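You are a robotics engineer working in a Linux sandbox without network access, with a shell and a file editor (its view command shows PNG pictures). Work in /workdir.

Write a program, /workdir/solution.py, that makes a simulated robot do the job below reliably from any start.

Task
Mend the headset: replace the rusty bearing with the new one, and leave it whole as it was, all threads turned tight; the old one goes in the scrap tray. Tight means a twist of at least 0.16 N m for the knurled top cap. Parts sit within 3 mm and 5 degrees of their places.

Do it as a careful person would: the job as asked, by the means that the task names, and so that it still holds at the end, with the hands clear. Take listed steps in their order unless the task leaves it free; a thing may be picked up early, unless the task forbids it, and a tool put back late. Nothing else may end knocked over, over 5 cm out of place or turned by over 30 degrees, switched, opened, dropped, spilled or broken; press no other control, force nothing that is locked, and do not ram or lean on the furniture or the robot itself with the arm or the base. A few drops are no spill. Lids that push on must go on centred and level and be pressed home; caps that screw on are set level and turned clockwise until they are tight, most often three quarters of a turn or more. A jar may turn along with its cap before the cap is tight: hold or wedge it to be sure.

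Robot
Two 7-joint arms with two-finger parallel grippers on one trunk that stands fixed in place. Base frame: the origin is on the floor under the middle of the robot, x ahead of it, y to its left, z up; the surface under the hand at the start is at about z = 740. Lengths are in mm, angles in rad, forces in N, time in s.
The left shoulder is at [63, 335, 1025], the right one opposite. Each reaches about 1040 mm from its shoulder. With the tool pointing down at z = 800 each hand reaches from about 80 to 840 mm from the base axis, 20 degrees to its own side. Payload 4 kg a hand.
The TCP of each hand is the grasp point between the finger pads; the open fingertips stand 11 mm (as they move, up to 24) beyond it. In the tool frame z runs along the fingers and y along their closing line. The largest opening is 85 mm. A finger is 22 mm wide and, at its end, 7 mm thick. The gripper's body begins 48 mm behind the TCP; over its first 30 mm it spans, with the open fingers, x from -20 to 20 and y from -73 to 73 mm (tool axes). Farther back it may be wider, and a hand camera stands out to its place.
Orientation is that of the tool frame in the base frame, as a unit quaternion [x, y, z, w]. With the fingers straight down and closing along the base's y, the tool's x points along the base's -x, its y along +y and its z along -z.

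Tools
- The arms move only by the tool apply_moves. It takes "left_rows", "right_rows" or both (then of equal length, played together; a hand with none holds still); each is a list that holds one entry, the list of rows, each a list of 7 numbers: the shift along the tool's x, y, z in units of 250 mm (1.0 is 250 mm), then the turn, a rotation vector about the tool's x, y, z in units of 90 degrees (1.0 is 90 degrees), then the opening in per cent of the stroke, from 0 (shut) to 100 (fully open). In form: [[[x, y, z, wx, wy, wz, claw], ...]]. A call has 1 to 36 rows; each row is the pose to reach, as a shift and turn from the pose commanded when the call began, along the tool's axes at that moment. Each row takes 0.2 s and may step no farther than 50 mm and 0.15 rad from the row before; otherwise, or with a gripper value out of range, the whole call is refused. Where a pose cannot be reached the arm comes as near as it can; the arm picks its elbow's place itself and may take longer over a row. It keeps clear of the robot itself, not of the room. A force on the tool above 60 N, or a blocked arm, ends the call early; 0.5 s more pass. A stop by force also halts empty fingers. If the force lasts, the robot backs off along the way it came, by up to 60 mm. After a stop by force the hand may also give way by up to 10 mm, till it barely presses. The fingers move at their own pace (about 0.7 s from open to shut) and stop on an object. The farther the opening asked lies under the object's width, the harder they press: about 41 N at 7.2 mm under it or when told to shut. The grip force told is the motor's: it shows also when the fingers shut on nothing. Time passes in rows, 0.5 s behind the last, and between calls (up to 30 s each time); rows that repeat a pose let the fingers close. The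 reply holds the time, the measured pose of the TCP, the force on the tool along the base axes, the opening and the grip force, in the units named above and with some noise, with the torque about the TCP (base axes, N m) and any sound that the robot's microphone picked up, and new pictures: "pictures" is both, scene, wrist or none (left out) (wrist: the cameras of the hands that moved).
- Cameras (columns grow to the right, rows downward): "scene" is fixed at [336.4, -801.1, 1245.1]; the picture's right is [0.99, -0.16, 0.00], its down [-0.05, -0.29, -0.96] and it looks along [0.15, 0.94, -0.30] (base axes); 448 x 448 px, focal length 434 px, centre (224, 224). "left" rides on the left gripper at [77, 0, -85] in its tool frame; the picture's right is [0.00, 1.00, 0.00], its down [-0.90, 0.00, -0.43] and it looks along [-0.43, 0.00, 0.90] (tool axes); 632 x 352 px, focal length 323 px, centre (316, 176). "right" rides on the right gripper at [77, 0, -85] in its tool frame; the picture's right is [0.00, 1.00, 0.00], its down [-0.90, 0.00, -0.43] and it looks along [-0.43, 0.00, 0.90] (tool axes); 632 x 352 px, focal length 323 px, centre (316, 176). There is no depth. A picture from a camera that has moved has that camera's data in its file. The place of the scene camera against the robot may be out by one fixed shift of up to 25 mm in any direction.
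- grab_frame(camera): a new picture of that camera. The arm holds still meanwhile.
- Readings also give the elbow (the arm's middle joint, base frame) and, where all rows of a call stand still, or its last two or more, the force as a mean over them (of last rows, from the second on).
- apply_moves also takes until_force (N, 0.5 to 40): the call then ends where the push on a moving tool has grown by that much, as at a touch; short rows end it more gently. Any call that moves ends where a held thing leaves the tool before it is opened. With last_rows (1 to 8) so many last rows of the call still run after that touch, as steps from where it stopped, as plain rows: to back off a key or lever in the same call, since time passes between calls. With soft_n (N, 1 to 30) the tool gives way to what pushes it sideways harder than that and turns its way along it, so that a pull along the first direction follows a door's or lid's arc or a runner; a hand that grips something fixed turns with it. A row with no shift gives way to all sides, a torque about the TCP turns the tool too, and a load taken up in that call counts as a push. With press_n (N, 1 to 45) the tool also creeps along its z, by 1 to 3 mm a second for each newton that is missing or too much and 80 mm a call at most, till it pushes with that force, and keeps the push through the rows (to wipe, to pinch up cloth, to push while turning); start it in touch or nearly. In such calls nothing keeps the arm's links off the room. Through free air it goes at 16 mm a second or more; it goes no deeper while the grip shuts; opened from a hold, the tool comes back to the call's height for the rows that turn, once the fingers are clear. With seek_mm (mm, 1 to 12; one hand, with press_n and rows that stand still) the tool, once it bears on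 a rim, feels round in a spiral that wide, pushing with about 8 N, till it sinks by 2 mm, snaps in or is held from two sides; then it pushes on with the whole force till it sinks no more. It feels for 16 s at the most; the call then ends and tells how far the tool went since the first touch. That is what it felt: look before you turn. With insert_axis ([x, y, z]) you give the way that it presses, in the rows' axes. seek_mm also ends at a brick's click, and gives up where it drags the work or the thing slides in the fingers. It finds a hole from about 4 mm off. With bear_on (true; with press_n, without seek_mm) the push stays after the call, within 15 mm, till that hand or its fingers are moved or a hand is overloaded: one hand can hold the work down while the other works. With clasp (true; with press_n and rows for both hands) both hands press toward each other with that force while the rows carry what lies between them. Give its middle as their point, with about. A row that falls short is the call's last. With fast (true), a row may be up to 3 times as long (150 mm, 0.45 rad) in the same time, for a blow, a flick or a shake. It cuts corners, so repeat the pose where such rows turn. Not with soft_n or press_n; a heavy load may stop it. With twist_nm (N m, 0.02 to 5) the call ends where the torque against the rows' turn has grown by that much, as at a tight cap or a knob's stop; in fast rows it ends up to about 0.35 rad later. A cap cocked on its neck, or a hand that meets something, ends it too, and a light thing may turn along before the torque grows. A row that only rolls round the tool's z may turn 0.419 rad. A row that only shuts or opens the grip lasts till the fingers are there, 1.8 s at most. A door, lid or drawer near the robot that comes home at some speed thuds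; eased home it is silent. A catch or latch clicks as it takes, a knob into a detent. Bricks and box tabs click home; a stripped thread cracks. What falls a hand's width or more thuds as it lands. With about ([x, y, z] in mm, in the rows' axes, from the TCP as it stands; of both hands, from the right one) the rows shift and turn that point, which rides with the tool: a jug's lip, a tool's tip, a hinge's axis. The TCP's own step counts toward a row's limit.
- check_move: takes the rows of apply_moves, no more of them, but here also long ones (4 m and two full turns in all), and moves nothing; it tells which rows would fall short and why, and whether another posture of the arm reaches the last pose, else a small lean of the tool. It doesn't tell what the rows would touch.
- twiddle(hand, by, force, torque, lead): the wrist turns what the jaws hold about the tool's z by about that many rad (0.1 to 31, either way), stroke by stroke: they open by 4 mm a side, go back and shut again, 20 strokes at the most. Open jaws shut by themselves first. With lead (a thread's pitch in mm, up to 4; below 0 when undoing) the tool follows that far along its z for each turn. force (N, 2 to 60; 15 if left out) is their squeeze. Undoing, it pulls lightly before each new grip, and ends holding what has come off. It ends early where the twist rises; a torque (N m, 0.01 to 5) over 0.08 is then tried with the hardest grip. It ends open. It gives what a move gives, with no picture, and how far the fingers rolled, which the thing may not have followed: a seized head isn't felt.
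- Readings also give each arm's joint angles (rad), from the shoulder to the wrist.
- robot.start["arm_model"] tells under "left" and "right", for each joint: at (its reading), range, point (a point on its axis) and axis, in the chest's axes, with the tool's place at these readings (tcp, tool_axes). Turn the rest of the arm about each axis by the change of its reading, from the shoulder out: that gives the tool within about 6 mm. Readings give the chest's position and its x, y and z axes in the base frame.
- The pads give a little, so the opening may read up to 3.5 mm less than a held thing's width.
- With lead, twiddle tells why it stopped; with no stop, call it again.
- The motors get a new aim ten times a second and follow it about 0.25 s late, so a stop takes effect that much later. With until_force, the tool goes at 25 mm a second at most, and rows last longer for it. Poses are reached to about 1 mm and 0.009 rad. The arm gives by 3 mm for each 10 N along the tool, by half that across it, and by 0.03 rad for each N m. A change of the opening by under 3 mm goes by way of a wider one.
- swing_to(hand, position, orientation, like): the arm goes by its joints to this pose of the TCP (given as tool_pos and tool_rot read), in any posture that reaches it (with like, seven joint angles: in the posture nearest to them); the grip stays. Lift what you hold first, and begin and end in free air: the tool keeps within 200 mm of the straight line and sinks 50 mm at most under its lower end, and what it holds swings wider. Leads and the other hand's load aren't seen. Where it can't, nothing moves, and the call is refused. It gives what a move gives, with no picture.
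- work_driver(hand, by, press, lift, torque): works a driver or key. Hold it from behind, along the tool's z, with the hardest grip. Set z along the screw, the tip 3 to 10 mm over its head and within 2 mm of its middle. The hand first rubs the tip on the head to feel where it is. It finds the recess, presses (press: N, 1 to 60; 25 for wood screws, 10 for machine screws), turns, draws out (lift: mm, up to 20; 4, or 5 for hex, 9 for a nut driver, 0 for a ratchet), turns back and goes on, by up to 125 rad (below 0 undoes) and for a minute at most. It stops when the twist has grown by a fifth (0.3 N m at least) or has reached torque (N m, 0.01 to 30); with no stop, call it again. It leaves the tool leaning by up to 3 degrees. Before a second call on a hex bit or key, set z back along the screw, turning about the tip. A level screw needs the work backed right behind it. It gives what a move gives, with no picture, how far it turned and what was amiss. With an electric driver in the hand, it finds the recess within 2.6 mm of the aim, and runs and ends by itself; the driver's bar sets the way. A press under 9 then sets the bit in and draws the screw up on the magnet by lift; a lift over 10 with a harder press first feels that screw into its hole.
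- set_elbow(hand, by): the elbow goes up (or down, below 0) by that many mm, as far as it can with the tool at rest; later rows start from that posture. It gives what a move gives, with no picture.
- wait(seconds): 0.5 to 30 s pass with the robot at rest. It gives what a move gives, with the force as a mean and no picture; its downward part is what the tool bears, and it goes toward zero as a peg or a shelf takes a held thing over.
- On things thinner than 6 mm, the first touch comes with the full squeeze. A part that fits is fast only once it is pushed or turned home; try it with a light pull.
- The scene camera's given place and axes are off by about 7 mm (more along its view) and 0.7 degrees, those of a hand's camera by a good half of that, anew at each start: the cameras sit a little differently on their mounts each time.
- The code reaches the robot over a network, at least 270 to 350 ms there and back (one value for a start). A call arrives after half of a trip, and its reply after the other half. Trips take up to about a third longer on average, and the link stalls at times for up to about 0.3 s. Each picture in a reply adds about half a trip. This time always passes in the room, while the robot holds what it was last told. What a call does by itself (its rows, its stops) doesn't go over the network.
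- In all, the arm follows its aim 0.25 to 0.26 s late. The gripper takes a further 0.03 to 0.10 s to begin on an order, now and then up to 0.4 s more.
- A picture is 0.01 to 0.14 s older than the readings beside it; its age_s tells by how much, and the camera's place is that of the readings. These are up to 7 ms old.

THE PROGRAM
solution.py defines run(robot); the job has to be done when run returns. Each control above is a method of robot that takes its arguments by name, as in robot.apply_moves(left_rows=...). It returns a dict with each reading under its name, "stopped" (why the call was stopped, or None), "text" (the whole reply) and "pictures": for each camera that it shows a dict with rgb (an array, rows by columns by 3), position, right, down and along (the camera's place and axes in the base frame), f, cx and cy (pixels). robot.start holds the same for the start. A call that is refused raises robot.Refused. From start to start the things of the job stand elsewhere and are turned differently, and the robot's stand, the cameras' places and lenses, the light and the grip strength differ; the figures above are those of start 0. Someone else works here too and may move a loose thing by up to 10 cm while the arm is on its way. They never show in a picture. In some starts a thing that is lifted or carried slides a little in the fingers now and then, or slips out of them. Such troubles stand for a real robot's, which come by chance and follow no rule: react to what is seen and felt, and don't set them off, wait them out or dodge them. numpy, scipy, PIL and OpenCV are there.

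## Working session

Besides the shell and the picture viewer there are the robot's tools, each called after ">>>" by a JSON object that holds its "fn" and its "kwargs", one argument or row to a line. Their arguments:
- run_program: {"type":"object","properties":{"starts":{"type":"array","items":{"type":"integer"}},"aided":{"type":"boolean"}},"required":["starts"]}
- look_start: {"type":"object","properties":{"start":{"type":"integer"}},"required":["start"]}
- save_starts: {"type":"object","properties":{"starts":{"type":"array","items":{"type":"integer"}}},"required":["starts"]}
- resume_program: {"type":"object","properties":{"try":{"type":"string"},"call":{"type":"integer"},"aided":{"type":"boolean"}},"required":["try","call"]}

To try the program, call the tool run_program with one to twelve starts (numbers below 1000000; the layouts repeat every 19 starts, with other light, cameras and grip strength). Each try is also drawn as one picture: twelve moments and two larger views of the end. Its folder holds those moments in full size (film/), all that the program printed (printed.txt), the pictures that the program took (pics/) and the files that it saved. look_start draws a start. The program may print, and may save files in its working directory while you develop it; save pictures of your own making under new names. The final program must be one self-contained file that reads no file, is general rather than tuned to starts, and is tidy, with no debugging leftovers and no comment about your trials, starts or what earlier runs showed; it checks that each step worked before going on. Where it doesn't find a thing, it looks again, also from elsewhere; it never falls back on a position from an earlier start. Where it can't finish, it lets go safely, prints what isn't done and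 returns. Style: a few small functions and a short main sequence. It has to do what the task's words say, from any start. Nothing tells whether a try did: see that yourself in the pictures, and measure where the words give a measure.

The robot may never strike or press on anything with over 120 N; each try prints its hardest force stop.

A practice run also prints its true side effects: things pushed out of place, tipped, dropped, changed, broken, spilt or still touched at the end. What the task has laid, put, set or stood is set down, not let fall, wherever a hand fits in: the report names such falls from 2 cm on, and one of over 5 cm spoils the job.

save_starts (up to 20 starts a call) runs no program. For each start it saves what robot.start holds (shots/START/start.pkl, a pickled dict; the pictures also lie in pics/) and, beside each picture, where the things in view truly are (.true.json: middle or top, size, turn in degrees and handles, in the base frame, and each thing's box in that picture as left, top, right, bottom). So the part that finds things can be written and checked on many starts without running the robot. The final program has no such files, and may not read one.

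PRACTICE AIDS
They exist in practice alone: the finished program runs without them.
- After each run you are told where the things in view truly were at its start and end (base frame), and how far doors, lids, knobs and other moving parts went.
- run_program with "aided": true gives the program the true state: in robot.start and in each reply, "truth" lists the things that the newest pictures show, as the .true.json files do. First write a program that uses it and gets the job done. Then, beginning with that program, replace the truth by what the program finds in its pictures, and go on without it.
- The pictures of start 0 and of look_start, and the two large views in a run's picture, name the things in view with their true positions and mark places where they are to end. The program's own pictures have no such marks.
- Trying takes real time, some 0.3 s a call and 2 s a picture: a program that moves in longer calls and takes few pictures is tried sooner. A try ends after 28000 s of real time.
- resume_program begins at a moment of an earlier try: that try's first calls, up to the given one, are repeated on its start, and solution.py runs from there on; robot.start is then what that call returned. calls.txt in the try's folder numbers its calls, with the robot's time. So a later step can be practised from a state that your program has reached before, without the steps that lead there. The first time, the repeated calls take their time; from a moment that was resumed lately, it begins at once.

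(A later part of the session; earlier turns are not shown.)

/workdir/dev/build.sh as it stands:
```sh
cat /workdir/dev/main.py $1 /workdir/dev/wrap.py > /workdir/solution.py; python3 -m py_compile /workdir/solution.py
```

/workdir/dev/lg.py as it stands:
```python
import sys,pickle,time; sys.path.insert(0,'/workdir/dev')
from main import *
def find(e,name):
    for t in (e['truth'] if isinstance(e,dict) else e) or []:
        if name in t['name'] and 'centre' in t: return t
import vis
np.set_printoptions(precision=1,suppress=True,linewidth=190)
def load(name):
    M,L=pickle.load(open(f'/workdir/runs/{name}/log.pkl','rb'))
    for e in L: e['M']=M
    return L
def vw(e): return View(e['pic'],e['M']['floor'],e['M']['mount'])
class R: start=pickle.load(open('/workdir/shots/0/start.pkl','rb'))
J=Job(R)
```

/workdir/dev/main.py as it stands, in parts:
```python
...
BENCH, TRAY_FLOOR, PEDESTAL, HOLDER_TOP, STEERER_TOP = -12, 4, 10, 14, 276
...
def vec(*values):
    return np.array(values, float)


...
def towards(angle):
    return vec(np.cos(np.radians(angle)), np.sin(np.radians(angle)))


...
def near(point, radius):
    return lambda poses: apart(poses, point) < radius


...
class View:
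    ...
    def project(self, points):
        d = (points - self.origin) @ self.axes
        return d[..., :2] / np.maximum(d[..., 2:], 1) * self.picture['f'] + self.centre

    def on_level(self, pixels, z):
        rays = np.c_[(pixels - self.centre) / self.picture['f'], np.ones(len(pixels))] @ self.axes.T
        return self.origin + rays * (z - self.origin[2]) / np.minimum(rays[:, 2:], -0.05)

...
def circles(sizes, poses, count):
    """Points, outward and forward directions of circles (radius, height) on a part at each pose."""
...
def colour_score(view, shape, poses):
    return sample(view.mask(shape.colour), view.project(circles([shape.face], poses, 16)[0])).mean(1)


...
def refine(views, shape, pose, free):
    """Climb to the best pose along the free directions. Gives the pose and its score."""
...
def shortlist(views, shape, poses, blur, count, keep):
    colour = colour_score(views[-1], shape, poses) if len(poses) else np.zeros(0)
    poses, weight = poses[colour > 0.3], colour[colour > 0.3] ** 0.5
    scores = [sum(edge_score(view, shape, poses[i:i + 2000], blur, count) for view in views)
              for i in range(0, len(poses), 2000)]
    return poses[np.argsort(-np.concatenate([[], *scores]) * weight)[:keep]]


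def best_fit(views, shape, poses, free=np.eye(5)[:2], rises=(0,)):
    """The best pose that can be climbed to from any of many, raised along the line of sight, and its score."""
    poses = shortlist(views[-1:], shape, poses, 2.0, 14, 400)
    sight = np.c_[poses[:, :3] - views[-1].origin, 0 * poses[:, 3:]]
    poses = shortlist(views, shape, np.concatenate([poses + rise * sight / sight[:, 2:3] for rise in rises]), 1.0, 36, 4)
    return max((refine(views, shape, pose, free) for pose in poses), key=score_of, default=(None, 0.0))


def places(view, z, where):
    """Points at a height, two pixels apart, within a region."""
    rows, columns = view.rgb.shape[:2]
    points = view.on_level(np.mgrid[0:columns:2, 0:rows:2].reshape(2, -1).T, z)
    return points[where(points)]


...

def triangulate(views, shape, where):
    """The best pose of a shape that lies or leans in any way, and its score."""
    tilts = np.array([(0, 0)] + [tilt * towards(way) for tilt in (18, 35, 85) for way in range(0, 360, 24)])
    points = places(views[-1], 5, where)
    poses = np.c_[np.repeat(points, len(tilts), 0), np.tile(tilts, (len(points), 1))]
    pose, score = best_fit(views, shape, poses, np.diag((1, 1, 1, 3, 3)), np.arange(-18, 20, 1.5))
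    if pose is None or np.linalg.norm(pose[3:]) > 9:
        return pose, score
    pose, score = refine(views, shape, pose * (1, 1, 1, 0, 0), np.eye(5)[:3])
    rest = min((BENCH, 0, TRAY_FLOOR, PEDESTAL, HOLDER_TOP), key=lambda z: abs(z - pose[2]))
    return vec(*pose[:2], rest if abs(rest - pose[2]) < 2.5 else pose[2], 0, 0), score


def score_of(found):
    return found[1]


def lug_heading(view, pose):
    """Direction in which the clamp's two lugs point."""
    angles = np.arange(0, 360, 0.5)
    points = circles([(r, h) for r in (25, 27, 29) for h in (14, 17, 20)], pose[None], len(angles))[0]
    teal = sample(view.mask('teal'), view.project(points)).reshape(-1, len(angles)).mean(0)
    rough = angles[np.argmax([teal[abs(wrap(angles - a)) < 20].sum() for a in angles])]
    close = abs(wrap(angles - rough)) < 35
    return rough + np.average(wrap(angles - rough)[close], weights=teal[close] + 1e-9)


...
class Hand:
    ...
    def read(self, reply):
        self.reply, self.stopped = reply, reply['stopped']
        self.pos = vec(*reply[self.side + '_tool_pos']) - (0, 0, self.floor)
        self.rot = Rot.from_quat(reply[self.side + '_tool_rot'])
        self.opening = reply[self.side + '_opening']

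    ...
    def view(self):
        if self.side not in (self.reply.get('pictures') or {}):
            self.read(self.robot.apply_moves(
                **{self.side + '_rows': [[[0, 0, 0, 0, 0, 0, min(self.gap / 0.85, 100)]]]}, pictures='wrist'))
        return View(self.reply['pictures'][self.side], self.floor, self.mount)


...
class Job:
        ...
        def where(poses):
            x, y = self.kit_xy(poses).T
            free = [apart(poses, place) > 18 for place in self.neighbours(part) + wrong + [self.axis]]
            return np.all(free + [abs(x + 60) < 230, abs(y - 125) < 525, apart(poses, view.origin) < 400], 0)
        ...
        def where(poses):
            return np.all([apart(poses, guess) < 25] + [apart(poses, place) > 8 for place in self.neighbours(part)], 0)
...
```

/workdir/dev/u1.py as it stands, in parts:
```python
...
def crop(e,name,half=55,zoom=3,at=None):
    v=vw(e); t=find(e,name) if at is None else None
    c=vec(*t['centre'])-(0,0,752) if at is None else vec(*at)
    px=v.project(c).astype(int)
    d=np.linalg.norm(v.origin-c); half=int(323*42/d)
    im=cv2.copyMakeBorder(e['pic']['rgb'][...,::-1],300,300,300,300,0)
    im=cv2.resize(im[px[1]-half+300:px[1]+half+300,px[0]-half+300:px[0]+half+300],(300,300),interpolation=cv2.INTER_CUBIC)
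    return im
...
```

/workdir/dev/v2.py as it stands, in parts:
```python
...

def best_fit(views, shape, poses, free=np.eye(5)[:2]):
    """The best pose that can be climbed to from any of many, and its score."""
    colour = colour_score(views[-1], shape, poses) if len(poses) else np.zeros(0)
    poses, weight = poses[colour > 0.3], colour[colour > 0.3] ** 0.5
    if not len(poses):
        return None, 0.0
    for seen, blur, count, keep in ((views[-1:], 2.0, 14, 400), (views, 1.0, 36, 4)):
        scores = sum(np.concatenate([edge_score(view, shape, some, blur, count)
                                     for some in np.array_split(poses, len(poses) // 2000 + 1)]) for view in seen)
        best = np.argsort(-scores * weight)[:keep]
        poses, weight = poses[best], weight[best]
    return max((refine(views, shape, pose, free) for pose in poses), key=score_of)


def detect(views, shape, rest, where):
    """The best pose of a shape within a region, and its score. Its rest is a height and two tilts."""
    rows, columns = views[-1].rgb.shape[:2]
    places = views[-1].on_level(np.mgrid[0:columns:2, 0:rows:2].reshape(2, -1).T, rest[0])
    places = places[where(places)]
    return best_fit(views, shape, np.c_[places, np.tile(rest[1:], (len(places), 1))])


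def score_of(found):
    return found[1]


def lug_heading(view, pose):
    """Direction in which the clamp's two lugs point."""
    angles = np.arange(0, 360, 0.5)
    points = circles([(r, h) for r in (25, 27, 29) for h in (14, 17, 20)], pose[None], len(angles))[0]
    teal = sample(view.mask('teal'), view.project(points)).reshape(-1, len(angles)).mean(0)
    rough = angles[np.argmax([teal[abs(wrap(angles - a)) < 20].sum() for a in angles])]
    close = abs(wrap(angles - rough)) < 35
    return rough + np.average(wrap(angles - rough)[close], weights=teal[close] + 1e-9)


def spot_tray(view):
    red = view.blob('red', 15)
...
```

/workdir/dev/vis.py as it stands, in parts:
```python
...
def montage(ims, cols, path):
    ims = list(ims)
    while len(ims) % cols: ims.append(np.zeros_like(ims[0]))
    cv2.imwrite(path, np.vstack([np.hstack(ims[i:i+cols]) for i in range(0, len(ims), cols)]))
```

```bash
cd /workdir; sed -n '/bring(rusty/,+22p' runs/021_start5/trace.txt | cut -c1-190; echo; sed -n '/bring(rusty/,+22p' runs/021_start0/trace.txt | cut -c1-190;  echo; sed -n '/bring(rusty/,+45p' runs/021_start3/trace.txt | cut -c1-190; grep -n held runs/021_start[035]/trace.txt | cut -c1-150
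```

```text
> bring(rusty bearing,scrap)
 > feel_top(rusty bearing)
  #97 t396.7    [652.8, -140.1, 324.1] [-20.0, 0.2] F 0.6  op 32.7   PIC29
  > follow_kit(view)
  < follow_kit = False
  #98 t402.4   until_f=5 [652.1, -139.9, 247.3] [-20.0, -0.1] F 0.8  op 32.7 row 22 : the force on the tool changed by as much as was asked; the commanded pose now lie  
 < feel_top = 224.13
 > take_off(rusty bearing,224.13)
  > straddle(rusty bearing,219.40)
   #99 t403.9    [652.0, -138.5, 249.1] [-19.6, -0.2] F 0.8  op 53.7   
   #100 t405.0    [652.1, -140.0, 249.9] [-20.1, 0.5] F 0.8  op 53.7   
   #101 t406.2   until_f=8 [652.0, -139.7, 241.8] [-20.1, 0.4] F 0.7  op 53.7   
  #102 t407.7    [652.3, -139.6, 242.3] [-20.1, -0.2] F 1.3  op 40.2   
  #103 t412.0   until_f=20 [651.4, -140.2, 324.7] [-20.0, -0.1] F 0.8  op 40.2   
 < take_off = True
 > scrap(rusty bearing)
  #104 t414.5    [522.2, -140.7, 235.4] [-20.3, 0.3] F 2.2  op 29.5 row 8 : the held thing left the tool; the commanded pose is now the measured one ['heard: thud'] PIC30
  > look_for(scrap tray,spot_tray)
   #105 t417.2    [449.7, -58.7, 431.6] [-0.1, -0.1] F 0.7  op 29.5   PIC31
  < look_for = [483.0, 200.6]
  > set_down(rusty bearing,[483.0, 200.6],4)
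   #106 t422.9    [482.6, 201.2, 46.5] [-19.6, 0.2] F 1.1  op 29.5   
  < set_down = False

> bring(rusty bearing,scrap)
 > feel_top(rusty bearing)
  #97 t402.8    [600.7, -88.6, 322.7] [-20.0, 0.0] F 1.0  op 33.7   PIC29
  > follow_kit(view)
  < follow_kit = False
  #98 t408.7   until_f=5 [601.4, -89.3, 247.2] [-20.0, -0.1] F 1.0  op 33.7 row 22 : the force on the tool changed by as much as was asked; the commanded pose now lie  
 < feel_top = 224.03
 > take_off(rusty bearing,224.03)
  > straddle(rusty bearing,219.40)
   #99 t410.3    [601.5, -89.0, 249.2] [-20.0, -0.1] F 0.2  op 54.4   
   #100 t411.4    [600.3, -89.1, 249.1] [-20.0, -0.1] F 1.2  op 54.4   
   #101 t412.7   until_f=8 [601.3, -89.2, 241.8] [-20.0, -0.1] F 0.5  op 54.4   
  #102 t415.0    [601.3, -89.2, 241.6] [-20.0, 0.5] F 0.5  op 40.1   
  #103 t419.4   until_f=20 [601.3, -88.8, 324.9] [-20.0, 0.0] F 0.8  op 40.1   
 < take_off = True
 > scrap(rusty bearing)
  #104 t423.6    [459.4, 178.8, 190.3] [-19.8, 0.2] F 1.5  op 30.2 row 17 : the held thing left the tool; the commanded pose is now the measured one  PIC30
  > look_for(scrap tray,spot_tray)
  < look_for = [427.2, 254.3]
  > set_down(rusty bearing,[427.2, 254.3],4)
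   #105 t426.0    [430.2, 252.7, 45.0] [-20.1, 0.1] F 2.0  op 30.2   
  < set_down = False
 < scrap = False

> bring(rusty bearing,scrap)
 > feel_top(rusty bearing)
  #104 t404.7    [649.5, -90.3, 323.8] [-20.1, -0.1] F 0.3  op 32.8   PIC29
  > follow_kit(view)
  < follow_kit = False
  #105 t410.3   until_f=5 [650.0, -90.6, 247.2] [-19.7, 0.0] F 1.3  op 32.8 row 22 : the force on the tool changed by as much as was asked; the commanded pose now lie  
 < feel_top = 224.23
 > take_off(rusty bearing,224.23)
  > straddle(rusty bearing,219.40)
   #106 t411.7    [650.6, -89.2, 248.8] [-19.7, -0.0] F 1.0  op 54.7   
   #107 t412.7    [650.0, -91.1, 248.9] [-20.2, -0.0] F 0.9  op 54.7   
   #108 t414.0   until_f=8 [651.0, -90.3, 241.6] [-20.2, -0.0] F 0.4  op 54.7   
  #109 t415.4    [651.9, -90.4, 243.0] [-20.2, 0.1] F 3.2  op 40.5   
  #110 t419.7   until_f=20 [650.8, -90.0, 326.0] [-20.1, 0.3] F 0.4  op 40.5   
 < take_off = True
 > scrap(rusty bearing)
  #111 t425.2    [514.5, 202.2, 189.5] [-20.0, 0.2] F 0.9  op 40.5   PIC30
  > look_for(scrap tray,spot_tray)
  < look_for = [482.0, 250.2]
  > set_down(rusty bearing,[482.0, 250.2],4)
   #112 t427.7    [483.9, 250.6, 44.7] [-20.0, -0.2] F 0.8  op 29.8   
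  < set_down = False
 < scrap = False
 > feel_top(rusty bearing)
  #113 t433.5    [650.8, -89.1, 325.9] [-20.1, 0.1] F 1.3  op 32.9   PIC31
  > follow_kit(view)
  < follow_kit = False
  #114 t439.6   until_f=5 [649.8, -88.9, 242.3] [-20.0, 0.1] F 0.5  op 32.9 row 23 : the force on the tool changed by as much as was asked; the commanded pose now lie  
 < feel_top = 219.33
 #115 t441.1    [649.8, -89.2, 241.2] [-20.1, 0.0] F 0.8  op 54.8   
 #116 t442.9    [648.8, -87.9, 324.4] [-20.1, 0.0] F 0.1  op 54.8   
 > pick_up(rusty bearing)
  > locate(rusty bearing)
   #117 t446.2    [450.4, -93.5, 210.0] [-19.5, 0.0] F 1.2  op 85.2   PIC32
   > guess(rusty bearing,view,())
    < detect((view),brown,(0,0,0),where) = (None,0.00)
   > guess(rusty bearing,view,())
    < detect((view),brown,(0,0,0),where) = (None,0.00)
   #118 t448.7    [460.4, -279.8, 211.5] [-19.9, 0.1] F 0.9  op 85.2   PIC33
   > guess(rusty bearing,view,())
    < detect((view),brown,(0,0,0),where) = (None,0.00)
   > guess(rusty bearing,view,())
    < detect((view),brown,(0,0,0),where) = (None,0.00)
   #119 t452.5    [458.4, 138.9, 209.1] [-19.9, 0.1] F 0.8  op 85.2   PIC34
   > guess(rusty bearing,view,())
    < detect((view),brown,(0,0,0),where) = ([484.8, 255.6, 0.0, 0.0, 0.0],0.48)
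runs/021_start0/trace.txt:75:   #31 t233.0  twidd hand=right by=-9.4 lead=-1.0 force=30 [601.0, -89.9, 308.9] [9.9, -0.1] F 1.2  op 35.7 it has come o
runs/021_start0/trace.txt:83:     held [0.8, 0.8, 20.9] tilt 0.14
runs/021_start0/trace.txt:200:     held [-1.1, 0.6, 16.2] tilt 0.00
runs/021_start0/trace.txt:253:  #104 t423.6    [459.4, 178.8, 190.3] [-19.8, 0.2] F 1.5  op 30.2 row 17 : the held thing left the tool; the commanded 
runs/021_start3/trace.txt:83:   #40 t237.7  twidd hand=right by=-9.4 lead=-1.0 force=30 [650.7, -90.1, 308.7] [0.1, -0.2] F 1.0  op 35.5 it has come o
runs/021_start3/trace.txt:91:     held [0.6, -0.9, 22.6] tilt 0.23
runs/021_start3/trace.txt:205:     held [0.4, -1.5, 16.5] tilt 0.00
runs/021_start3/trace.txt:344:    held [-0.0, -0.9, 17.8] tilt 0.00
runs/021_start3/trace.txt:380:    held [0.8, -1.2, 23.5] tilt 0.00
runs/021_start3/trace.txt:385:     held [0.7, -1.0, 23.5] tilt 0.00
runs/021_start3/trace.txt:389:     held [2.3, -1.0, 21.1] tilt 0.00
runs/021_start3/trace.txt:393:     held [-0.7, -1.4, 27.6] tilt 0.00
runs/021_start3/trace.txt:426:    held [1.9, -0.9, 16.6] tilt 0.00
runs/021_start3/trace.txt:431:     held [1.9, -1.2, 16.6] tilt 0.00
runs/021_start3/trace.txt:435:     held [1.7, -1.1, 16.6] tilt 0.00
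runs/021_start3/trace.txt:468:    held [-0.7, -0.9, 23.3] tilt 0.00
runs/021_start3/trace.txt:483:  #194 t644.5    [651.6, -91.0, 303.1] [-20.1, 0.0] F 1.5  op 33.2 row 2 : the held thing left the tool; the commanded p
runs/021_start3/trace.txt:503:    held [-0.8, -0.9, 23.1] tilt 0.00
runs/021_start3/trace.txt:537:    held [-0.1, -1.4, 23.3] tilt 0.00
runs/021_start3/trace.txt:542:     held [0.1, -1.1, 23.3] tilt 0.00
runs/021_start3/trace.txt:546:     held [-0.2, -0.9, 23.3] tilt 0.00
runs/021_start3/trace.txt:584:    held [3.8, -1.0, 19.9] tilt 0.00
runs/021_start3/trace.txt:590:     held [4.0, -0.7, 19.9] tilt 0.00
runs/021_start3/trace.txt:595:     held [4.0, -0.9, 19.9] tilt 0.00
runs/021_start3/trace.txt:600:     held [4.0, -0.7, 19.9] tilt 0.00
runs/021_start3/trace.txt:605:     held [3.9, -0.9, 19.9] tilt 0.00
runs/021_start3/trace.txt:610:     held [3.6, -0.8, 19.9] tilt 0.00
runs/021_start3/trace.txt:615:     held [3.9, -0.8, 19.9] tilt 0.00
runs/021_start3/trace.txt:620:     held [0.1, -1.2, 23.1] tilt 0.00
runs/021_start3/trace.txt:661:    held [-0.7, -0.8, 23.0] tilt 0.00
runs/021_start3/trace.txt:696:    held [1.4, -0.8, 20.3] tilt 0.00
runs/021_start3/trace.txt:701:     held [1.3, -1.3, 20.3] tilt 0.00
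runs/021_start5/trace.txt:75:   #32 t231.6  twidd hand=right by=-9.4 lead=-1.0 force=30 [651.4, -140.3, 308.8] [-0.3, 0.0] F 1.3  op 35.9 it has come 
runs/021_start5/trace.txt:83:     held [0.4, -0.3, 20.9] tilt -0.00
runs/021_start5/trace.txt:199:     held [-0.7, 0.0, 16.5] tilt 0.00
runs/021_start5/trace.txt:252:  #104 t414.5    [522.2, -140.7, 235.4] [-20.3, 0.3] F 2.2  op 29.5 row 8 : the held thing left the tool; the commanded 
runs/021_start5/trace.txt:329:    held [-0.6, 0.1, 18.2] tilt 0.00
runs/021_start5/trace.txt:365:    held [-0.8, -0.2, 23.0] tilt 0.00
runs/021_start5/trace.txt:402:    held [0.7, -0.2, 16.8] tilt 0.00
runs/021_start5/trace.txt:438:    held [-0.1, -0.2, 23.0] tilt 0.00
runs/021_start5/trace.txt:474:    held [0.1, -0.0, 23.0] tilt 0.00
runs/021_start5/trace.txt:479:     held [0.6, -0.1, 23.0] tilt 0.00
runs/021_start5/trace.txt:483:     held [0.3, 0.1, 23.0] tilt 0.00
runs/021_start5/trace.txt:487:     held [0.5, -0.1, 23.0] tilt 0.00
```

```bash
cd /workdir; cat dev/u1.py | head -20; cat > dev/a.py <<'E'
from lg import *
L=load('023_start1')
from PIL import Image
ims=[]
for i in (15,16,59,63,62,61,55,56,49,50,51,57):
    e=L[i]; v=vw(e); t=find(e,'top cap' if i in (15,16,59,63,62,61) else 'new bearing')
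    c=v.project(vec(*t['centre'])-(0,0,752)).astype(int)
    im=Image.fromarray(np.asarray(e['pic']['rgb'],np.uint8)).crop((c[0]-70,c[1]-70,c[0]+70,c[1]+70)).resize((280,280),Image.LANCZOS)
    ims.append(np.asarray(im))
Image.fromarray(np.vstack([np.hstack(ims[i:i+4]) for i in (0,4,8)])).save('view/a.png')
E
python3 dev/a.py
```

```text
from lg import *
def crop(e,name,half=55,zoom=3,at=None):
    v=vw(e); t=find(e,name) if at is None else None
    c=vec(*t['centre'])-(0,0,752) if at is None else vec(*at)
    px=v.project(c).astype(int)
    d=np.linalg.norm(v.origin-c); half=int(323*42/d)
    im=cv2.copyMakeBorder(e['pic']['rgb'][...,::-1],300,300,300,300,0)
    im=cv2.resize(im[px[1]-half+300:px[1]+half+300,px[0]-half+300:px[0]+half+300],(300,300),interpolation=cv2.INTER_CUBIC)
    return im
if __name__=='__main__':
    A=load('020_start4');B=load('020_start6')
    import re
    def idx(L,ctx): return [i for i,e in enumerate(L) if any(ctx in c for c in e['ctx'])]
    print(idx(B,'examine(top cap'),idx(B,'examine(clamp'),idx(B,'examine(new'))
    ims=[crop(A[i],'new bearing') for i in (12,18,21,28)]+[crop(B[i],'new bearing') for i in (12,18)]
    k=idx(B,'examine(top cap'); ims+=[crop(B[i],'top cap') for i in k[:2]]
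    k=idx(B,'examine(clamp'); ims+=[crop(B[i],'clamp') for i in k[:2]]
    ims+=[crop(A[i],'new bearing') for i in (24,29)]
    vis.montage(ims,4,'view/a.png')
```

View /workdir/view/a.png

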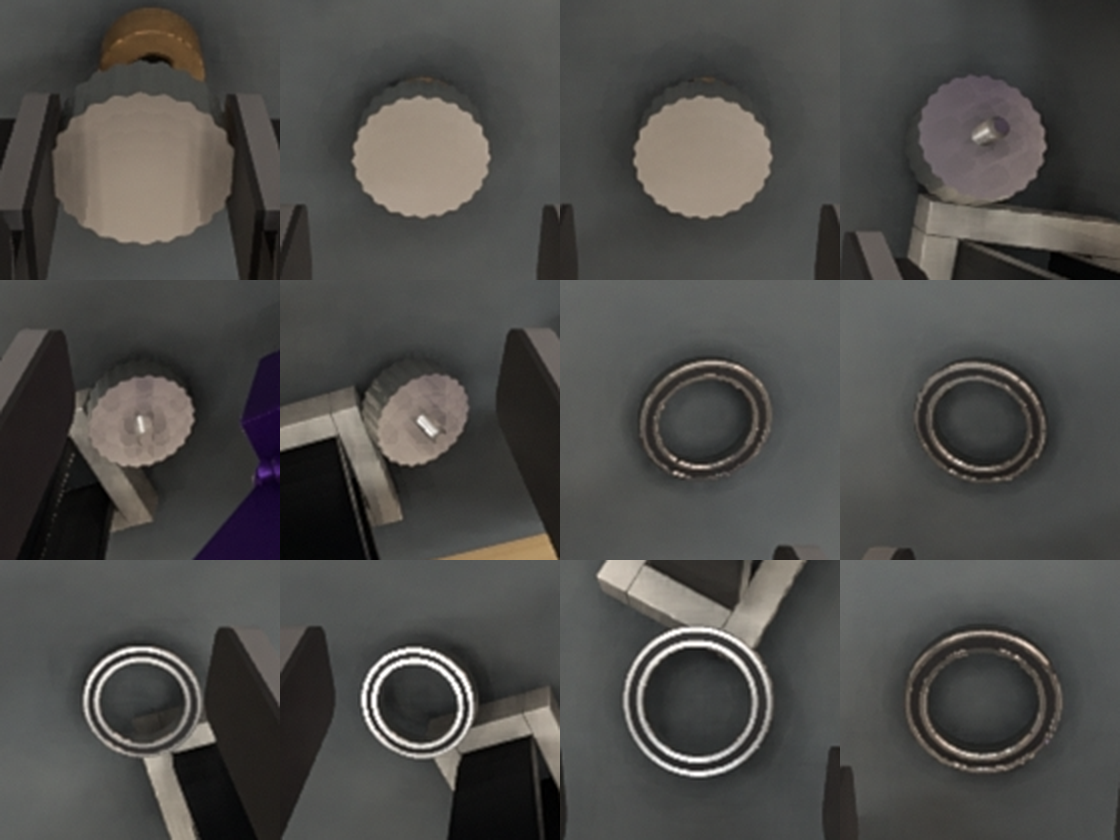

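```bash
cd /workdir; python3 - <<'E'
s=open('dev/main.py').read()
a=s.index('def triangulate('); b=s.index('def score_of')
s=s[:a]+'''def triangulate(views, shape, where):
    """The best pose of a shape that lies flat, or else leans with its rim on the mat, and its score."""
    def rim_depth(tilt):
        return shape.edges[0][0] * np.sin(np.radians(np.linalg.norm(tilt)))

    def poses_with(tilt):
        points = places(views[-1], rim_depth(tilt), where)
        return np.c_[points, np.tile(tilt, (len(points), 1))]
    flat, flat_score = best_fit(views, shape, poses_with((0, 0)), np.eye(5)[:3], np.arange(-14, 18, 1.0))
    poses = np.concatenate([poses_with(tilt * towards(way)) for tilt in (18, 35, 85) for way in range(0, 360, 24)])
    pose, score = best_fit(views, shape, poses, np.diag((1, 1, 1, 3, 3)), np.arange(-3, 8, 1.5))
    if score > flat_score + 0.06 and np.linalg.norm(pose[3:]) > 8 and pose[2] > rim_depth(pose[3:]) - 3:
        return pose, score
    if flat is not None:
        rest = min((BENCH, 0, TRAY_FLOOR, PEDESTAL, HOLDER_TOP), key=lambda z: abs(z - flat[2]))
        flat[2] = rest if abs(rest - flat[2]) < 2.5 else flat[2]
    return flat, flat_score


'''+s[b:]
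open('dev/main.py','w').write(s)
E
cat > dev/a.py <<'E'
from lg import *
import main
bf=main.best_fit
def spy(*a,**k):
    r=bf(*a,**k); print('      ',r[0],round(float(r[1]),2)); return r
main.best_fit=spy
def pairs(L):
    idx=[i for i,e in enumerate(L) if e['ctx'] and e['ctx'][-1].startswith('examine')]
    return [(i,i+1) for i in idx[::2]]
P={p.name:p for p in J.parts}
KEY = {'top cap': 'top cap', 'clamp': 'clamp', 'orange spacer': 'orange', 'gold spacer': 'gold', 'dust cover': 'dust', 'compression ring': 'compression', 'rusty bearing': 'rusty', 'new bearing': 'new bearing'}
for run in sys.argv[1:]:
    L=load(run)
    for i,j in pairs(L):
        if j>=len(L): continue
        name=L[i]['ctx'][-1][8:].split(',')[0]; t=find(L[j],KEY[name]) or find(L[i],KEY[name])
        if not t: continue
        c=vec(*t['centre'][:2]); t0=time.time()
        r=triangulate([vw(L[i]),vw(L[j])],P[name].shape,near(c+(4,-3),25))
        print(run,i,name,r[0],round(float(r[1]),2),'TRUE',c,np.array(t['foot_top_z'])-752,t['tilt'],round(time.time()-t0,1))
E
python3 dev/a.py 023_start1 020_start4 020_start6 021_start3
```

```text
       [ 365.8 -269.4    9.6    0.     0. ] 0.63
       [ 368.6 -270.2    5.6   -9.6  -15.2] 0.6
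023_start1 10 new bearing [ 365.8 -269.4   10.     0.     0. ] 0.63 TRUE [ 366. -270.] [10. 17.] 0 8.2
       [ 501.6 -160.8    6.7    0.     0. ] 0.68
       [ 503.1 -159.3    7.4   11.9  -20.9] 0.72
023_start1 49 new bearing [ 501.6 -160.8    6.7    0.     0. ] 0.68 TRUE [ 505. -161.] [-2. 21.] 19 7.7
       [ 398.7 -136.1    0.8    0.     0. ] 0.59
       [ 397.  -135.5    0.     4.1    9. ] 0.59
023_start1 55 new bearing [ 398.7 -136.1    0.     0.     0. ] 0.59 TRUE [ 399. -137.] [0. 7.] 0 9.9
       [532.7 -97.7  -1.1   0.    0. ] 0.42
       [ 530.7 -101.3    5.3  -18.9   -2.2] 0.71
023_start1 61 top cap [ 530.7 -101.3    5.3  -18.9   -2.2] 0.71 TRUE [530. -98.] [-1. 35.] 160 2.9
       [ 415.1 -170.1    9.2    0.     0. ] 0.65
       [ 418.6 -171.3    6.7  -13.2  -29.6] 0.62
020_start4 11 new bearing [ 415.1 -170.1   10.     0.     0. ] 0.65 TRUE [ 416. -170.] [10. 17.] 0 12.5
       [429.7   5.7   0.6   0.    0. ] 0.59
       [427.4   5.6   0.9  -1.5  11.7] 0.59
020_start4 17 new bearing [429.7   5.7   0.    0.    0. ] 0.59 TRUE [431.   5.] [0. 7.] 180 13.2
       [556.9 -62.3  -4.9   0.    0. ] 0.72
       [554.9 -65.7   6.6  13.1   1.1] 0.73
020_start4 25 new bearing [556.9 -62.3  -4.9   0.    0. ] 0.72 TRUE [558. -66.] [-1. 21.] 20 9.3
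       [548.  -57.6 -12.9   0.    0. ] 0.17
       [534.  -45.8  20.5  76.5 -37.4] 0.54
020_start4 31 new bearing [534.  -45.8  20.5  76.5 -37.4] 0.54 TRUE [555. -57.] [-2. 22.] 20 7.7
       None 0.0
       None 0.0
020_start4 34 new bearing None 0.0 TRUE [555. -57.] [-2. 22.] 20 0.4
       [569.6 -48.1 -14.2   0.    0. ] 0.34
       [546.8 -57.9  21.1  56.1 -63.9] 0.39
020_start4 37 new bearing [569.6 -48.1 -12.    0.    0. ] 0.34 TRUE [555. -57.] [-2. 22.] 20 8.1
       [550.4 -59.5   7.4   0.    0. ] 0.64
       [555.1 -56.7   5.9   0.6 -18.1] 0.77
020_start4 39 new bearing [555.1 -56.7   5.9   0.6 -18.1] 0.77 TRUE [555. -57.] [-2. 22.] 20 7.9
       [554.  -57.    7.1   0.    0. ] 0.39
       [555.8 -57.5   6.   -3.6 -18.8] 0.47
020_start4 42 new bearing [555.8 -57.5   6.   -3.6 -18.8] 0.47 TRUE [555. -57.] [-2. 22.] 20 8.0
       None 0.0
       None 0.0
020_start4 45 new bearing None 0.0 TRUE [555. -57.] [-2. 22.] 20 0.4
       [583.9 -53.2  -3.9   0.    0. ] 0.07
       [590.3 -58.9  23.4  81.1  -1.3] 0.78
020_start4 48 new bearing [590.3 -58.9  23.4  81.1  -1.3] 0.78 TRUE [555. -57.] [-2. 22.] 20 10.4
       None 0.0
       None 0.0
020_start4 51 new bearing None 0.0 TRUE [555. -57.] [-2. 22.] 20 0.3
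       [589.2 -53.4 -14.7   0.    0. ] 0.07
       [590.6 -59.   21.7  81.2  -1.7] 0.77
020_start4 54 new bearing [590.6 -59.   21.7  81.2  -1.7] 0.77 TRUE [555. -57.] [-2. 22.] 20 8.7
       None 0.0
       None 0.0
020_start4 57 new bearing None 0.0 TRUE [555. -57.] [-2. 22.] 20 0.5
       [590.3 -53.5 -11.8   0.    0. ] 0.08
       [592.1 -59.9  18.6  80.7  -1.3] 0.75
020_start4 60 new bearing [592.1 -59.9  18.6  80.7  -1.3] 0.75 TRUE [555. -57.] [-2. 22.] 20 10.7
       None 0.0
       None 0.0
020_start4 63 new bearing None 0.0 TRUE [555. -57.] [-2. 22.] 20 0.5
       [592.7 -77.6  -7.8   0.    0. ] 0.12
       [590.2 -59.6  18.2  80.7  -0.9] 0.76
020_start4 66 new bearing [590.2 -59.6  18.2  80.7  -0.9] 0.76 TRUE [555. -57.] [-2. 22.] 20 9.3
       None 0.0
       None 0.0
020_start4 69 new bearing None 0.0 TRUE [555. -57.] [-2. 22.] 20 0.6
       [585.6 -45.   25.8   0.    0. ] 0.28
       [591.8 -59.4  19.8  81.2  -0.8] 0.79
020_start4 72 new bearing [591.8 -59.4  19.8  81.2  -0.8] 0.79 TRUE [555. -57.] [-2. 22.] 20 12.2
       None 0.0
       None 0.0
020_start4 75 new bearing None 0.0 TRUE [555. -57.] [-2. 22.] 20 0.4
       [572.3 -58.9 -17.7   0.    0. ] 0.17
       [594.2 -66.9  27.3 -89.3  19.5] 0.83
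020_start4 78 new bearing [594.2 -66.9  27.3 -89.3  19.5] 0.83 TRUE [555. -57.] [-2. 22.] 20 12.8
       None 0.0
       None 0.0
020_start4 81 new bearing None 0.0 TRUE [555. -57.] [-2. 22.] 20 0.6
       [592.7 -45.7  12.2   0.    0. ] 0.26
       [592.4 -60.3  16.1  80.5  -0.9] 0.75
020_start4 84 new bearing [592.4 -60.3  16.1  80.5  -0.9] 0.75 TRUE [555. -57.] [-2. 22.] 20 12.5
       None 0.0
       None 0.0
020_start4 87 new bearing None 0.0 TRUE [555. -57.] [-2. 22.] 20 0.5
       [586.1 -76.9 -14.7   0.    0. ] 0.05
       [592.  -59.5  17.9  81.1  -1.3] 0.71
020_start4 90 new bearing [592.  -59.5  17.9  81.1  -1.3] 0.71 TRUE [555. -57.] [-2. 22.] 20 10.5
       None 0.0
       None 0.0
020_start4 93 new bearing None 0.0 TRUE [555. -57.] [-2. 22.] 20 0.3
       [591.7 -53.9 -14.2   0.    0. ] 0.08
       [591.7 -60.1  17.   80.9  -1.1] 0.78
020_start4 96 new bearing [591.7 -60.1  17.   80.9  -1.1] 0.78 TRUE [555. -57.] [-2. 22.] 20 6.1
       None 0.0
       None 0.0
020_start4 99 new bearing None 0.0 TRUE [555. -57.] [-2. 22.] 20 0.4
       [586.3 -77.6 -14.2   0.    0. ] 0.06
       [590.6 -59.5  20.2  80.7  -1.1] 0.75
020_start4 102 new bearing [590.6 -59.5  20.2  80.7  -1.1] 0.75 TRUE [555. -57.] [-2. 22.] 20 6.4
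       None 0.0
       None 0.0
020_start4 105 new bearing None 0.0 TRUE [555. -57.] [-2. 22.] 20 0.3
       None 0.0
       [595.6 -59.1  22.5  81.8  -0.8] 0.77
020_start4 108 new bearing [595.6 -59.1  22.5  81.8  -0.8] 0.77 TRUE [555. -57.] [-2. 22.] 20 8.8
       [ 315.3 -170.4    8.5    0.     0. ] 0.58
       [ 316.4 -172.9    4.1  -11.8   -0.6] 0.58
020_start6 10 new bearing [ 315.3 -170.4   10.     0.     0. ] 0.58 TRUE [ 316. -170.] [10. 17.] 0 7.2
       [329.4   5.9   0.4   0.    0. ] 0.55
       [326.    5.9   2.6  -9.3  10.2] 0.54
020_start6 16 new bearing [329.4   5.9   0.    0.    0. ] 0.55 TRUE [330.   6.] [0. 7.] 180 10.6
       [299.7 -82.3  -0.4   0.    0. ] 0.59
       [299.4 -81.8   1.4   0.9   8.5] 0.6
020_start6 21 new bearing [299.7 -82.3   0.    0.    0. ] 0.59 TRUE [302. -84.] [0. 7.] 0 9.5
       [300.9 -92.7 -12.7   0.    0. ] 0.62
       [302.5 -82.6  -0.1   2.1 -11.5] 0.63
020_start6 24 new bearing [300.9 -92.7 -12.    0.    0. ] 0.62 TRUE [302. -84.] [0. 7.] 0 10.6
       [301.4 -84.3  -1.    0.    0. ] 0.58
       [299.8 -81.    2.4  17.   -7.1] 0.56
020_start6 27 new bearing [301.4 -84.3   0.    0.    0. ] 0.58 TRUE [302. -84.] [0. 7.] 0 8.4
       [457.  -62.1  -4.7   0.    0. ] 0.66
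       [451.6 -63.4   7.   28.4   4.5] 0.67
020_start6 32 new bearing [457.  -62.1  -4.7   0.    0. ] 0.66 TRUE [456. -65.] [-1. 21.] 20 9.0
       [465.7 -36.8  -9.1   0.    0. ] 0.11
       [469.7 -41.4  17.7  28.1  80.7] 0.44
020_start6 36 new bearing [469.7 -41.4  17.7  28.1  80.7] 0.44 TRUE [456. -65.] [-1. 21.] 20 5.1
       None 0.0
       None 0.0
020_start6 39 new bearing None 0.0 TRUE [456. -65.] [-1. 21.] 20 0.4
       [454.2 -65.7   5.5   0.    0. ] 0.66
       [456.1 -64.7   7.4   2.7 -19.6] 0.77
020_start6 42 new bearing [456.1 -64.7   7.4   2.7 -19.6] 0.77 TRUE [456. -65.] [-1. 21.] 20 9.5
       [437.3 -81.7   0.4   0.    0. ] 0.6
       [437.1 -81.1   2.1   7.4  -0.3] 0.59
020_start6 46 new bearing [437.3 -81.7   0.    0.    0. ] 0.6 TRUE [441. -83.] [0. 7.] 0 9.5
       [326.    6.2   1.9   0.    0. ] 0.72
       [327.2   6.6   0.9   3.6  -4.3] 0.73
020_start6 54 top cap [326.    6.2   0.    0.    0. ] 0.72 TRUE [328.   6.] [ 0. 23.] 180 3.6
       [325.7   6.2   2.3   0.    0. ] 0.71
       [326.4   6.9   2.    4.2  -2.9] 0.72
020_start6 57 top cap [325.7   6.2   4.    0.    0. ] 0.71 TRUE [328.   6.] [ 0. 23.] 180 3.7
       [ 392.9 -170.3   15.5    0.     0. ] 0.75
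       [ 392.8 -170.4   15.5   -0.4    0.3] 0.75
020_start6 63 top cap [ 392.9 -170.3   14.     0.     0. ] 0.75 TRUE [ 395. -170.] [ 3. 26.] 0 3.4
       [362.1 -88.3  13.    0.    0. ] 0.19
       [ 383.9 -100.1   17.6  -10.8  -92. ] 0.33
020_start6 70 clamp [ 383.9 -100.1   17.6  -10.8  -92. ] 0.33 TRUE [358. -92.] [-8. 43.] 90 8.3
       [ 355.9 -103.3  -15.3    0.     0. ] 0.18
       [341.5 -97.6  17.3  -8.3  85.7] 0.26
020_start6 77 clamp [341.5 -97.6  17.3  -8.3  85.7] 0.26 TRUE [358. -92.] [-8. 43.] 90 6.6
       [361.1 -88.3  13.6   0.    0. ] 0.18
       [ 381.9 -103.7    9.9  -13.2  -83.8] 0.28
020_start6 79 clamp [361.1 -88.3  14.    0.    0. ] 0.18 TRUE [358. -92.] [-8. 43.] 90 7.8
       [ 465.5 -220.3   10.2    0.     0. ] 0.6
       [ 469.3 -222.4   10.1  -19.4  -33.9] 0.57
021_start3 11 new bearing [ 465.5 -220.3   10.     0.     0. ] 0.6 TRUE [ 466. -220.] [10. 17.] 0 6.8
       [483.3 254.1   2.2   0.    0. ] 0.45
       [483.4 254.    1.9   1.1  -0.5] 0.45
021_start3 35 rusty bearing [483.3 254.1   4.    0.    0. ] 0.45 TRUE [484. 255.] [ 4. 11.] 0 6.3
```

```bash
cd /workdir; python3 - <<'E'
s=open('dev/main.py').read()
a=s.index('def best_fit('); b=s.index('def lug_heading')
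s=s[:a]+'''def best_fit(views, shape, poses, free=np.eye(5)[:2]):
    """The best pose that can be climbed to from any of many, and its score."""
    poses = shortlist(views, shape, shortlist(views, shape, poses, 2.0, 14, 400), 1.0, 36, 4)
    return max((refine(views, shape, pose, free) for pose in poses), key=score_of, default=(None, 0.0))


def score_of(found):
    return found[1]


def places(view, rest, where):
    """Poses within a region, two pixels apart, that have the same rest: a height and two tilts."""
    rows, columns = view.rgb.shape[:2]
    points = view.on_level(np.mgrid[0:columns:2, 0:rows:2].reshape(2, -1).T, rest[0])
    points = points[where(points)]
    return np.c_[points, np.tile(rest[1:], (len(points), 1))]


def detect(view, shape, rest, where):
    """The best pose of a shape that rests in a known way within a region, and its score."""
    return best_fit([view], shape, places(view, rest, where))


def triangulate(views, shape, where):
    """The best pose of a shape that lies flat, or else leans with its rim on the mat, and its score."""
    def rim_depth(tilt):
        return shape.edges[0][0] * np.sin(np.radians(tilt))
    flat = max((best_fit(views, shape, places(views[-1], (z, 0, 0), where))
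                for z in (BENCH, 0, TRAY_FLOOR, PEDESTAL, HOLDER_TOP)), key=score_of)
    rests = [(rim_depth(tilt), *tilt * towards(way)) for tilt in (17, 30, 45) for way in range(0, 360, 24)]
    pose, score = best_fit(views, shape, np.concatenate([places(views[-1], rest, where) for rest in rests]),
                           np.diag((1, 1, 1, 3, 3)))
    tilt = np.linalg.norm(pose[3:]) if score > flat[1] + 0.03 else 0
    return (pose, score) if 8 < tilt < 65 and pose[2] > rim_depth(tilt) - 3 else flat


'''+s[b:]
open('dev/main.py','w').write(s)
E
python3 - <<'E'
s=open('/workdir/dev/a.py').read()
s=s.replace("return [(i,i+1) for i in idx[::2]]","return [(i,i+1) for i in idx if i-1 not in idx and i+1 in idx][:9]")
s=s.replace("r=bf(*a,**k); print('      ',r[0],round(float(r[1]),2)); return r","r=bf(*a,**k); print(round(float(r[1]),2),end=' '); return r")
open('/workdir/dev/a.py','w').write(s)
E
python3 dev/a.py 023_start1 020_start4 020_start6 021_start3
```

```text
0.39 0.53 0.58 0.63 0.55 0.6 023_start1 10 new bearing [ 365.6 -269.4   10.     0.     0. ] 0.63 TRUE [ 366. -270.] [10. 17.] 0 8.6
0.49 0.67 0.66 0.66 0.62 0.71 023_start1 49 new bearing [ 504.7 -161.4    5.2    8.   -16.2] 0.71 TRUE [ 505. -161.] [-2. 21.] 19 7.8
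0.53 0.58 0.5 0.44 0.38 0.55 023_start1 55 new bearing [ 398.8 -136.3    0.     0.     0. ] 0.58 TRUE [ 399. -137.] [0. 7.] 0 8.8
0.32 0.42 0.42 0.38 0.34 0.71 023_start1 61 top cap [ 530.6 -101.3    5.3  -18.7   -2.2] 0.71 TRUE [530. -98.] [-1. 35.] 160 2.6
0.54 0.58 0.62 0.64 0.59 0.62 020_start4 11 new bearing [ 414.8 -170.    10.     0.     0. ] 0.64 TRUE [ 416. -170.] [10. 17.] 0 13.6
0.56 0.59 0.52 0.49 0.46 0.57 020_start4 17 new bearing [430.    5.6   0.    0.    0. ] 0.59 TRUE [431.   5.] [0. 7.] 180 11.9
0.71 0.7 0.71 0.72 0.72 0.77 020_start4 25 new bearing [554.9 -70.2  14.    0.    0. ] 0.72 TRUE [558. -66.] [-1. 21.] 20 9.0
0.17 0.16 0.16 0.16 0.16 0.31 020_start4 31 new bearing [548.2 -57.7 -12.    0.    0. ] 0.17 TRUE [555. -57.] [-2. 22.] 20 7.6
0.0 0.0 0.0 0.0 0.0 0.0 020_start4 34 new bearing None 0.0 TRUE [555. -57.] [-2. 22.] 20 0.5
0.33 0.33 0.33 0.31 0.31 0.41 020_start4 37 new bearing [552.1 -59.1   9.8  -5.9 -29.1] 0.41 TRUE [555. -57.] [-2. 22.] 20 8.5
0.36 0.38 0.38 0.36 0.33 0.47 020_start4 42 new bearing [555.7 -57.4   6.1  -3.5 -19. ] 0.47 TRUE [555. -57.] [-2. 22.] 20 11.1
0.0 0.0 0.0 0.0 0.0 0.0 020_start4 45 new bearing None 0.0 TRUE [555. -57.] [-2. 22.] 20 0.4
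0.04 0.07 0.08 0.12 0.12 0.79 020_start4 48 new bearing [583.  -46.8  14.    0.    0. ] 0.12 TRUE [555. -57.] [-2. 22.] 20 7.3
0.54 0.56 0.55 0.59 0.54 0.58 020_start6 10 new bearing [ 314.8 -170.5   10.     0.     0. ] 0.59 TRUE [ 316. -170.] [10. 17.] 0 8.7
0.55 0.55 0.51 0.49 0.47 0.54 020_start6 16 new bearing [329.6   5.8  -0.    0.    0. ] 0.55 TRUE [330.   6.] [0. 7.] 180 9.1
0.57 0.6 0.56 0.55 0.52 0.6 020_start6 21 new bearing [300.8 -84.7   0.    0.    0. ] 0.6 TRUE [302. -84.] [0. 7.] 0 10.4
0.62 0.62 0.56 0.53 0.52 0.63 020_start6 24 new bearing [300.9 -85.1   0.    0.    0. ] 0.62 TRUE [302. -84.] [0. 7.] 0 13.6
0.54 0.57 0.55 0.48 0.46 0.57 020_start6 27 new bearing [301.  -84.2   0.    0.    0. ] 0.57 TRUE [302. -84.] [0. 7.] 0 11.7
0.65 0.65 0.66 0.65 0.63 0.69 020_start6 32 new bearing [453.5 -64.9  13.   45.9  -0.4] 0.69 TRUE [456. -65.] [-1. 21.] 20 9.3
0.0 0.1 0.1 0.1 0.1 0.44 020_start6 36 new bearing [472.4 -61.8  15.  -60.5  19.7] 0.44 TRUE [456. -65.] [-1. 21.] 20 7.8
0.0 0.0 0.0 0.0 0.0 0.0 020_start6 39 new bearing None 0.0 TRUE [456. -65.] [-1. 21.] 20 0.6
0.57 0.64 0.66 0.65 0.62 0.75 020_start6 42 new bearing [456.  -64.8   5.2  -2.  -15.6] 0.75 TRUE [456. -65.] [-1. 21.] 20 9.9
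0.52 0.55 0.56 0.59 0.51 0.58 021_start3 11 new bearing [ 465.6 -220.3   10.     0.     0. ] 0.59 TRUE [ 466. -220.] [10. 17.] 0 8.9
0.35 0.44 0.44 0.39 0.38 0.45 021_start3 35 rusty bearing [482.7 254.3   4.    0.    0. ] 0.44 TRUE [484. 255.] [ 4. 11.] 0 5.5
```

```bash
cd /workdir; cat > dev/a.py <<'E'
from lg import *
from u1 import crop
import glob,os
ims=[]
for run in sorted(glob.glob('runs/*/log.pkl')):
    run=run.split('/')[1]
    try: L=load(run)
    except Exception as x: print(run,'x'); continue
    last=None;n=0
    for i,e in enumerate(L):
        t=find(e,'rusty')
        if not t or t['centre'][2]>800 or 'floor' not in e['M']: continue
        v=vw(e); c=vec(*t['centre'])-(0,0,752); px=v.project(c); d=np.linalg.norm(c-v.origin)
        if not(25<px[0]<607 and 25<px[1]<327) or d>340: continue
        n+=1
        if n>7: break
        z=t['foot_top_z'][0]-752
        pose,sc=detect(v,J.rusty.shape,(z,0,0),near(c,4))
        col=colour_score(v,J.rusty.shape,np.r_[c[:2],z,0,0][None])[0]
        pts=v.project(circles([J.rusty.shape.face],np.r_[c[:2],z,0,0][None],16)[0])[0].astype(int)
        hsv=np.median(v.hsv[np.clip(pts[:,1],0,351),np.clip(pts[:,0],0,631)],0)
        print(run,i,c,t['tilt'],'d',int(d),'sc',round(float(sc),2),'col',round(float(col),2),[round(float(h),2) for h in hsv], e['ctx'][-1][:20] if e['ctx'] else '')
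        ims.append(crop(e,'rusty'))
vis.montage([cv2.resize(i,(200,200)) for i in ims[:36]],6,'view/a.png')
E
python3 dev/a.py
```

```text
012_start4 x
012_start6 x
012_start7 x
013_start4 x
013_start6 x
013_start7 x
015_start1 25 [383. 196.   7.] 0 d 181 sc 0.47 col 1.0 [18.42, 0.57, 0.74] set_down(rusty beari
015_start1 29 [383. 196.   7.] 0 d 234 sc 0.56 col 1.0 [18.63, 0.55, 0.99] locate(compression r
015_start7 26 [486. 250.   7.] 0 d 176 sc 0.5 col 1.0 [18.52, 0.58, 0.87] set_down(rusty beari
015_start7 30 [486. 250.   7.] 0 d 238 sc 0.61 col 0.84 [17.22, 0.58, 1.05] locate(compression r
021_start3 34 [484. 255.   7.] 0 d 315 sc 0.49 col 1.0 [17.88, 0.54, 1.0] locate(rusty bearing
021_start3 35 [484. 255.   7.] 0 d 235 sc 0.44 col 1.0 [17.86, 0.54, 0.94] examine(rusty bearin
021_start3 36 [484. 255.   7.] 0 d 173 sc 0.46 col 1.0 [17.82, 0.56, 0.95] examine(rusty bearin
021_start3 38 [484. 248.   7.] 0 d 173 sc 0.49 col 1.0 [17.9, 0.55, 0.88] set_down(rusty beari
021_start3 39 [484. 248.   7.] 0 d 218 sc 0.44 col 1.0 [17.47, 0.53, 0.98] scrap(rusty bearing)
021_start5 30 [543. -86.   3.] 180 d 334 sc 0.47 col 1.0 [19.06, 0.54, 0.96] scrap(rusty bearing)
021_start5 33 [543. -86.   3.] 180 d 337 sc 0.55 col 1.0 [18.46, 0.55, 0.99] locate(rusty bearing
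021_start5 34 [543. -86.   3.] 180 d 237 sc 0.5 col 1.0 [19.31, 0.55, 0.96] examine(rusty bearin
021_start5 35 [543. -86.   3.] 180 d 178 sc 0.54 col 1.0 [19.81, 0.57, 0.89] examine(rusty bearin
021_start5 37 [482. 201.   7.] 180 d 175 sc 0.49 col 1.0 [19.26, 0.59, 0.84] set_down(rusty beari
021_start5 38 [482. 201.   7.] 180 d 272 sc 0.42 col 1.0 [18.3, 0.56, 1.02] scrap(rusty bearing)
021_start5 60 [482. 201.   7.] 180 d 316 sc 0.51 col 1.0 [17.81, 0.59, 0.99] locate(orange spacer
023_start1 45 [374. 185.   7.] 0 d 181 sc 0.46 col 1.0 [18.2, 0.55, 0.78] set_down(rusty beari
023_start1 46 [374. 185.   7.] 0 d 283 sc 0.5 col 1.0 [17.73, 0.53, 1.0] find_tray()
```

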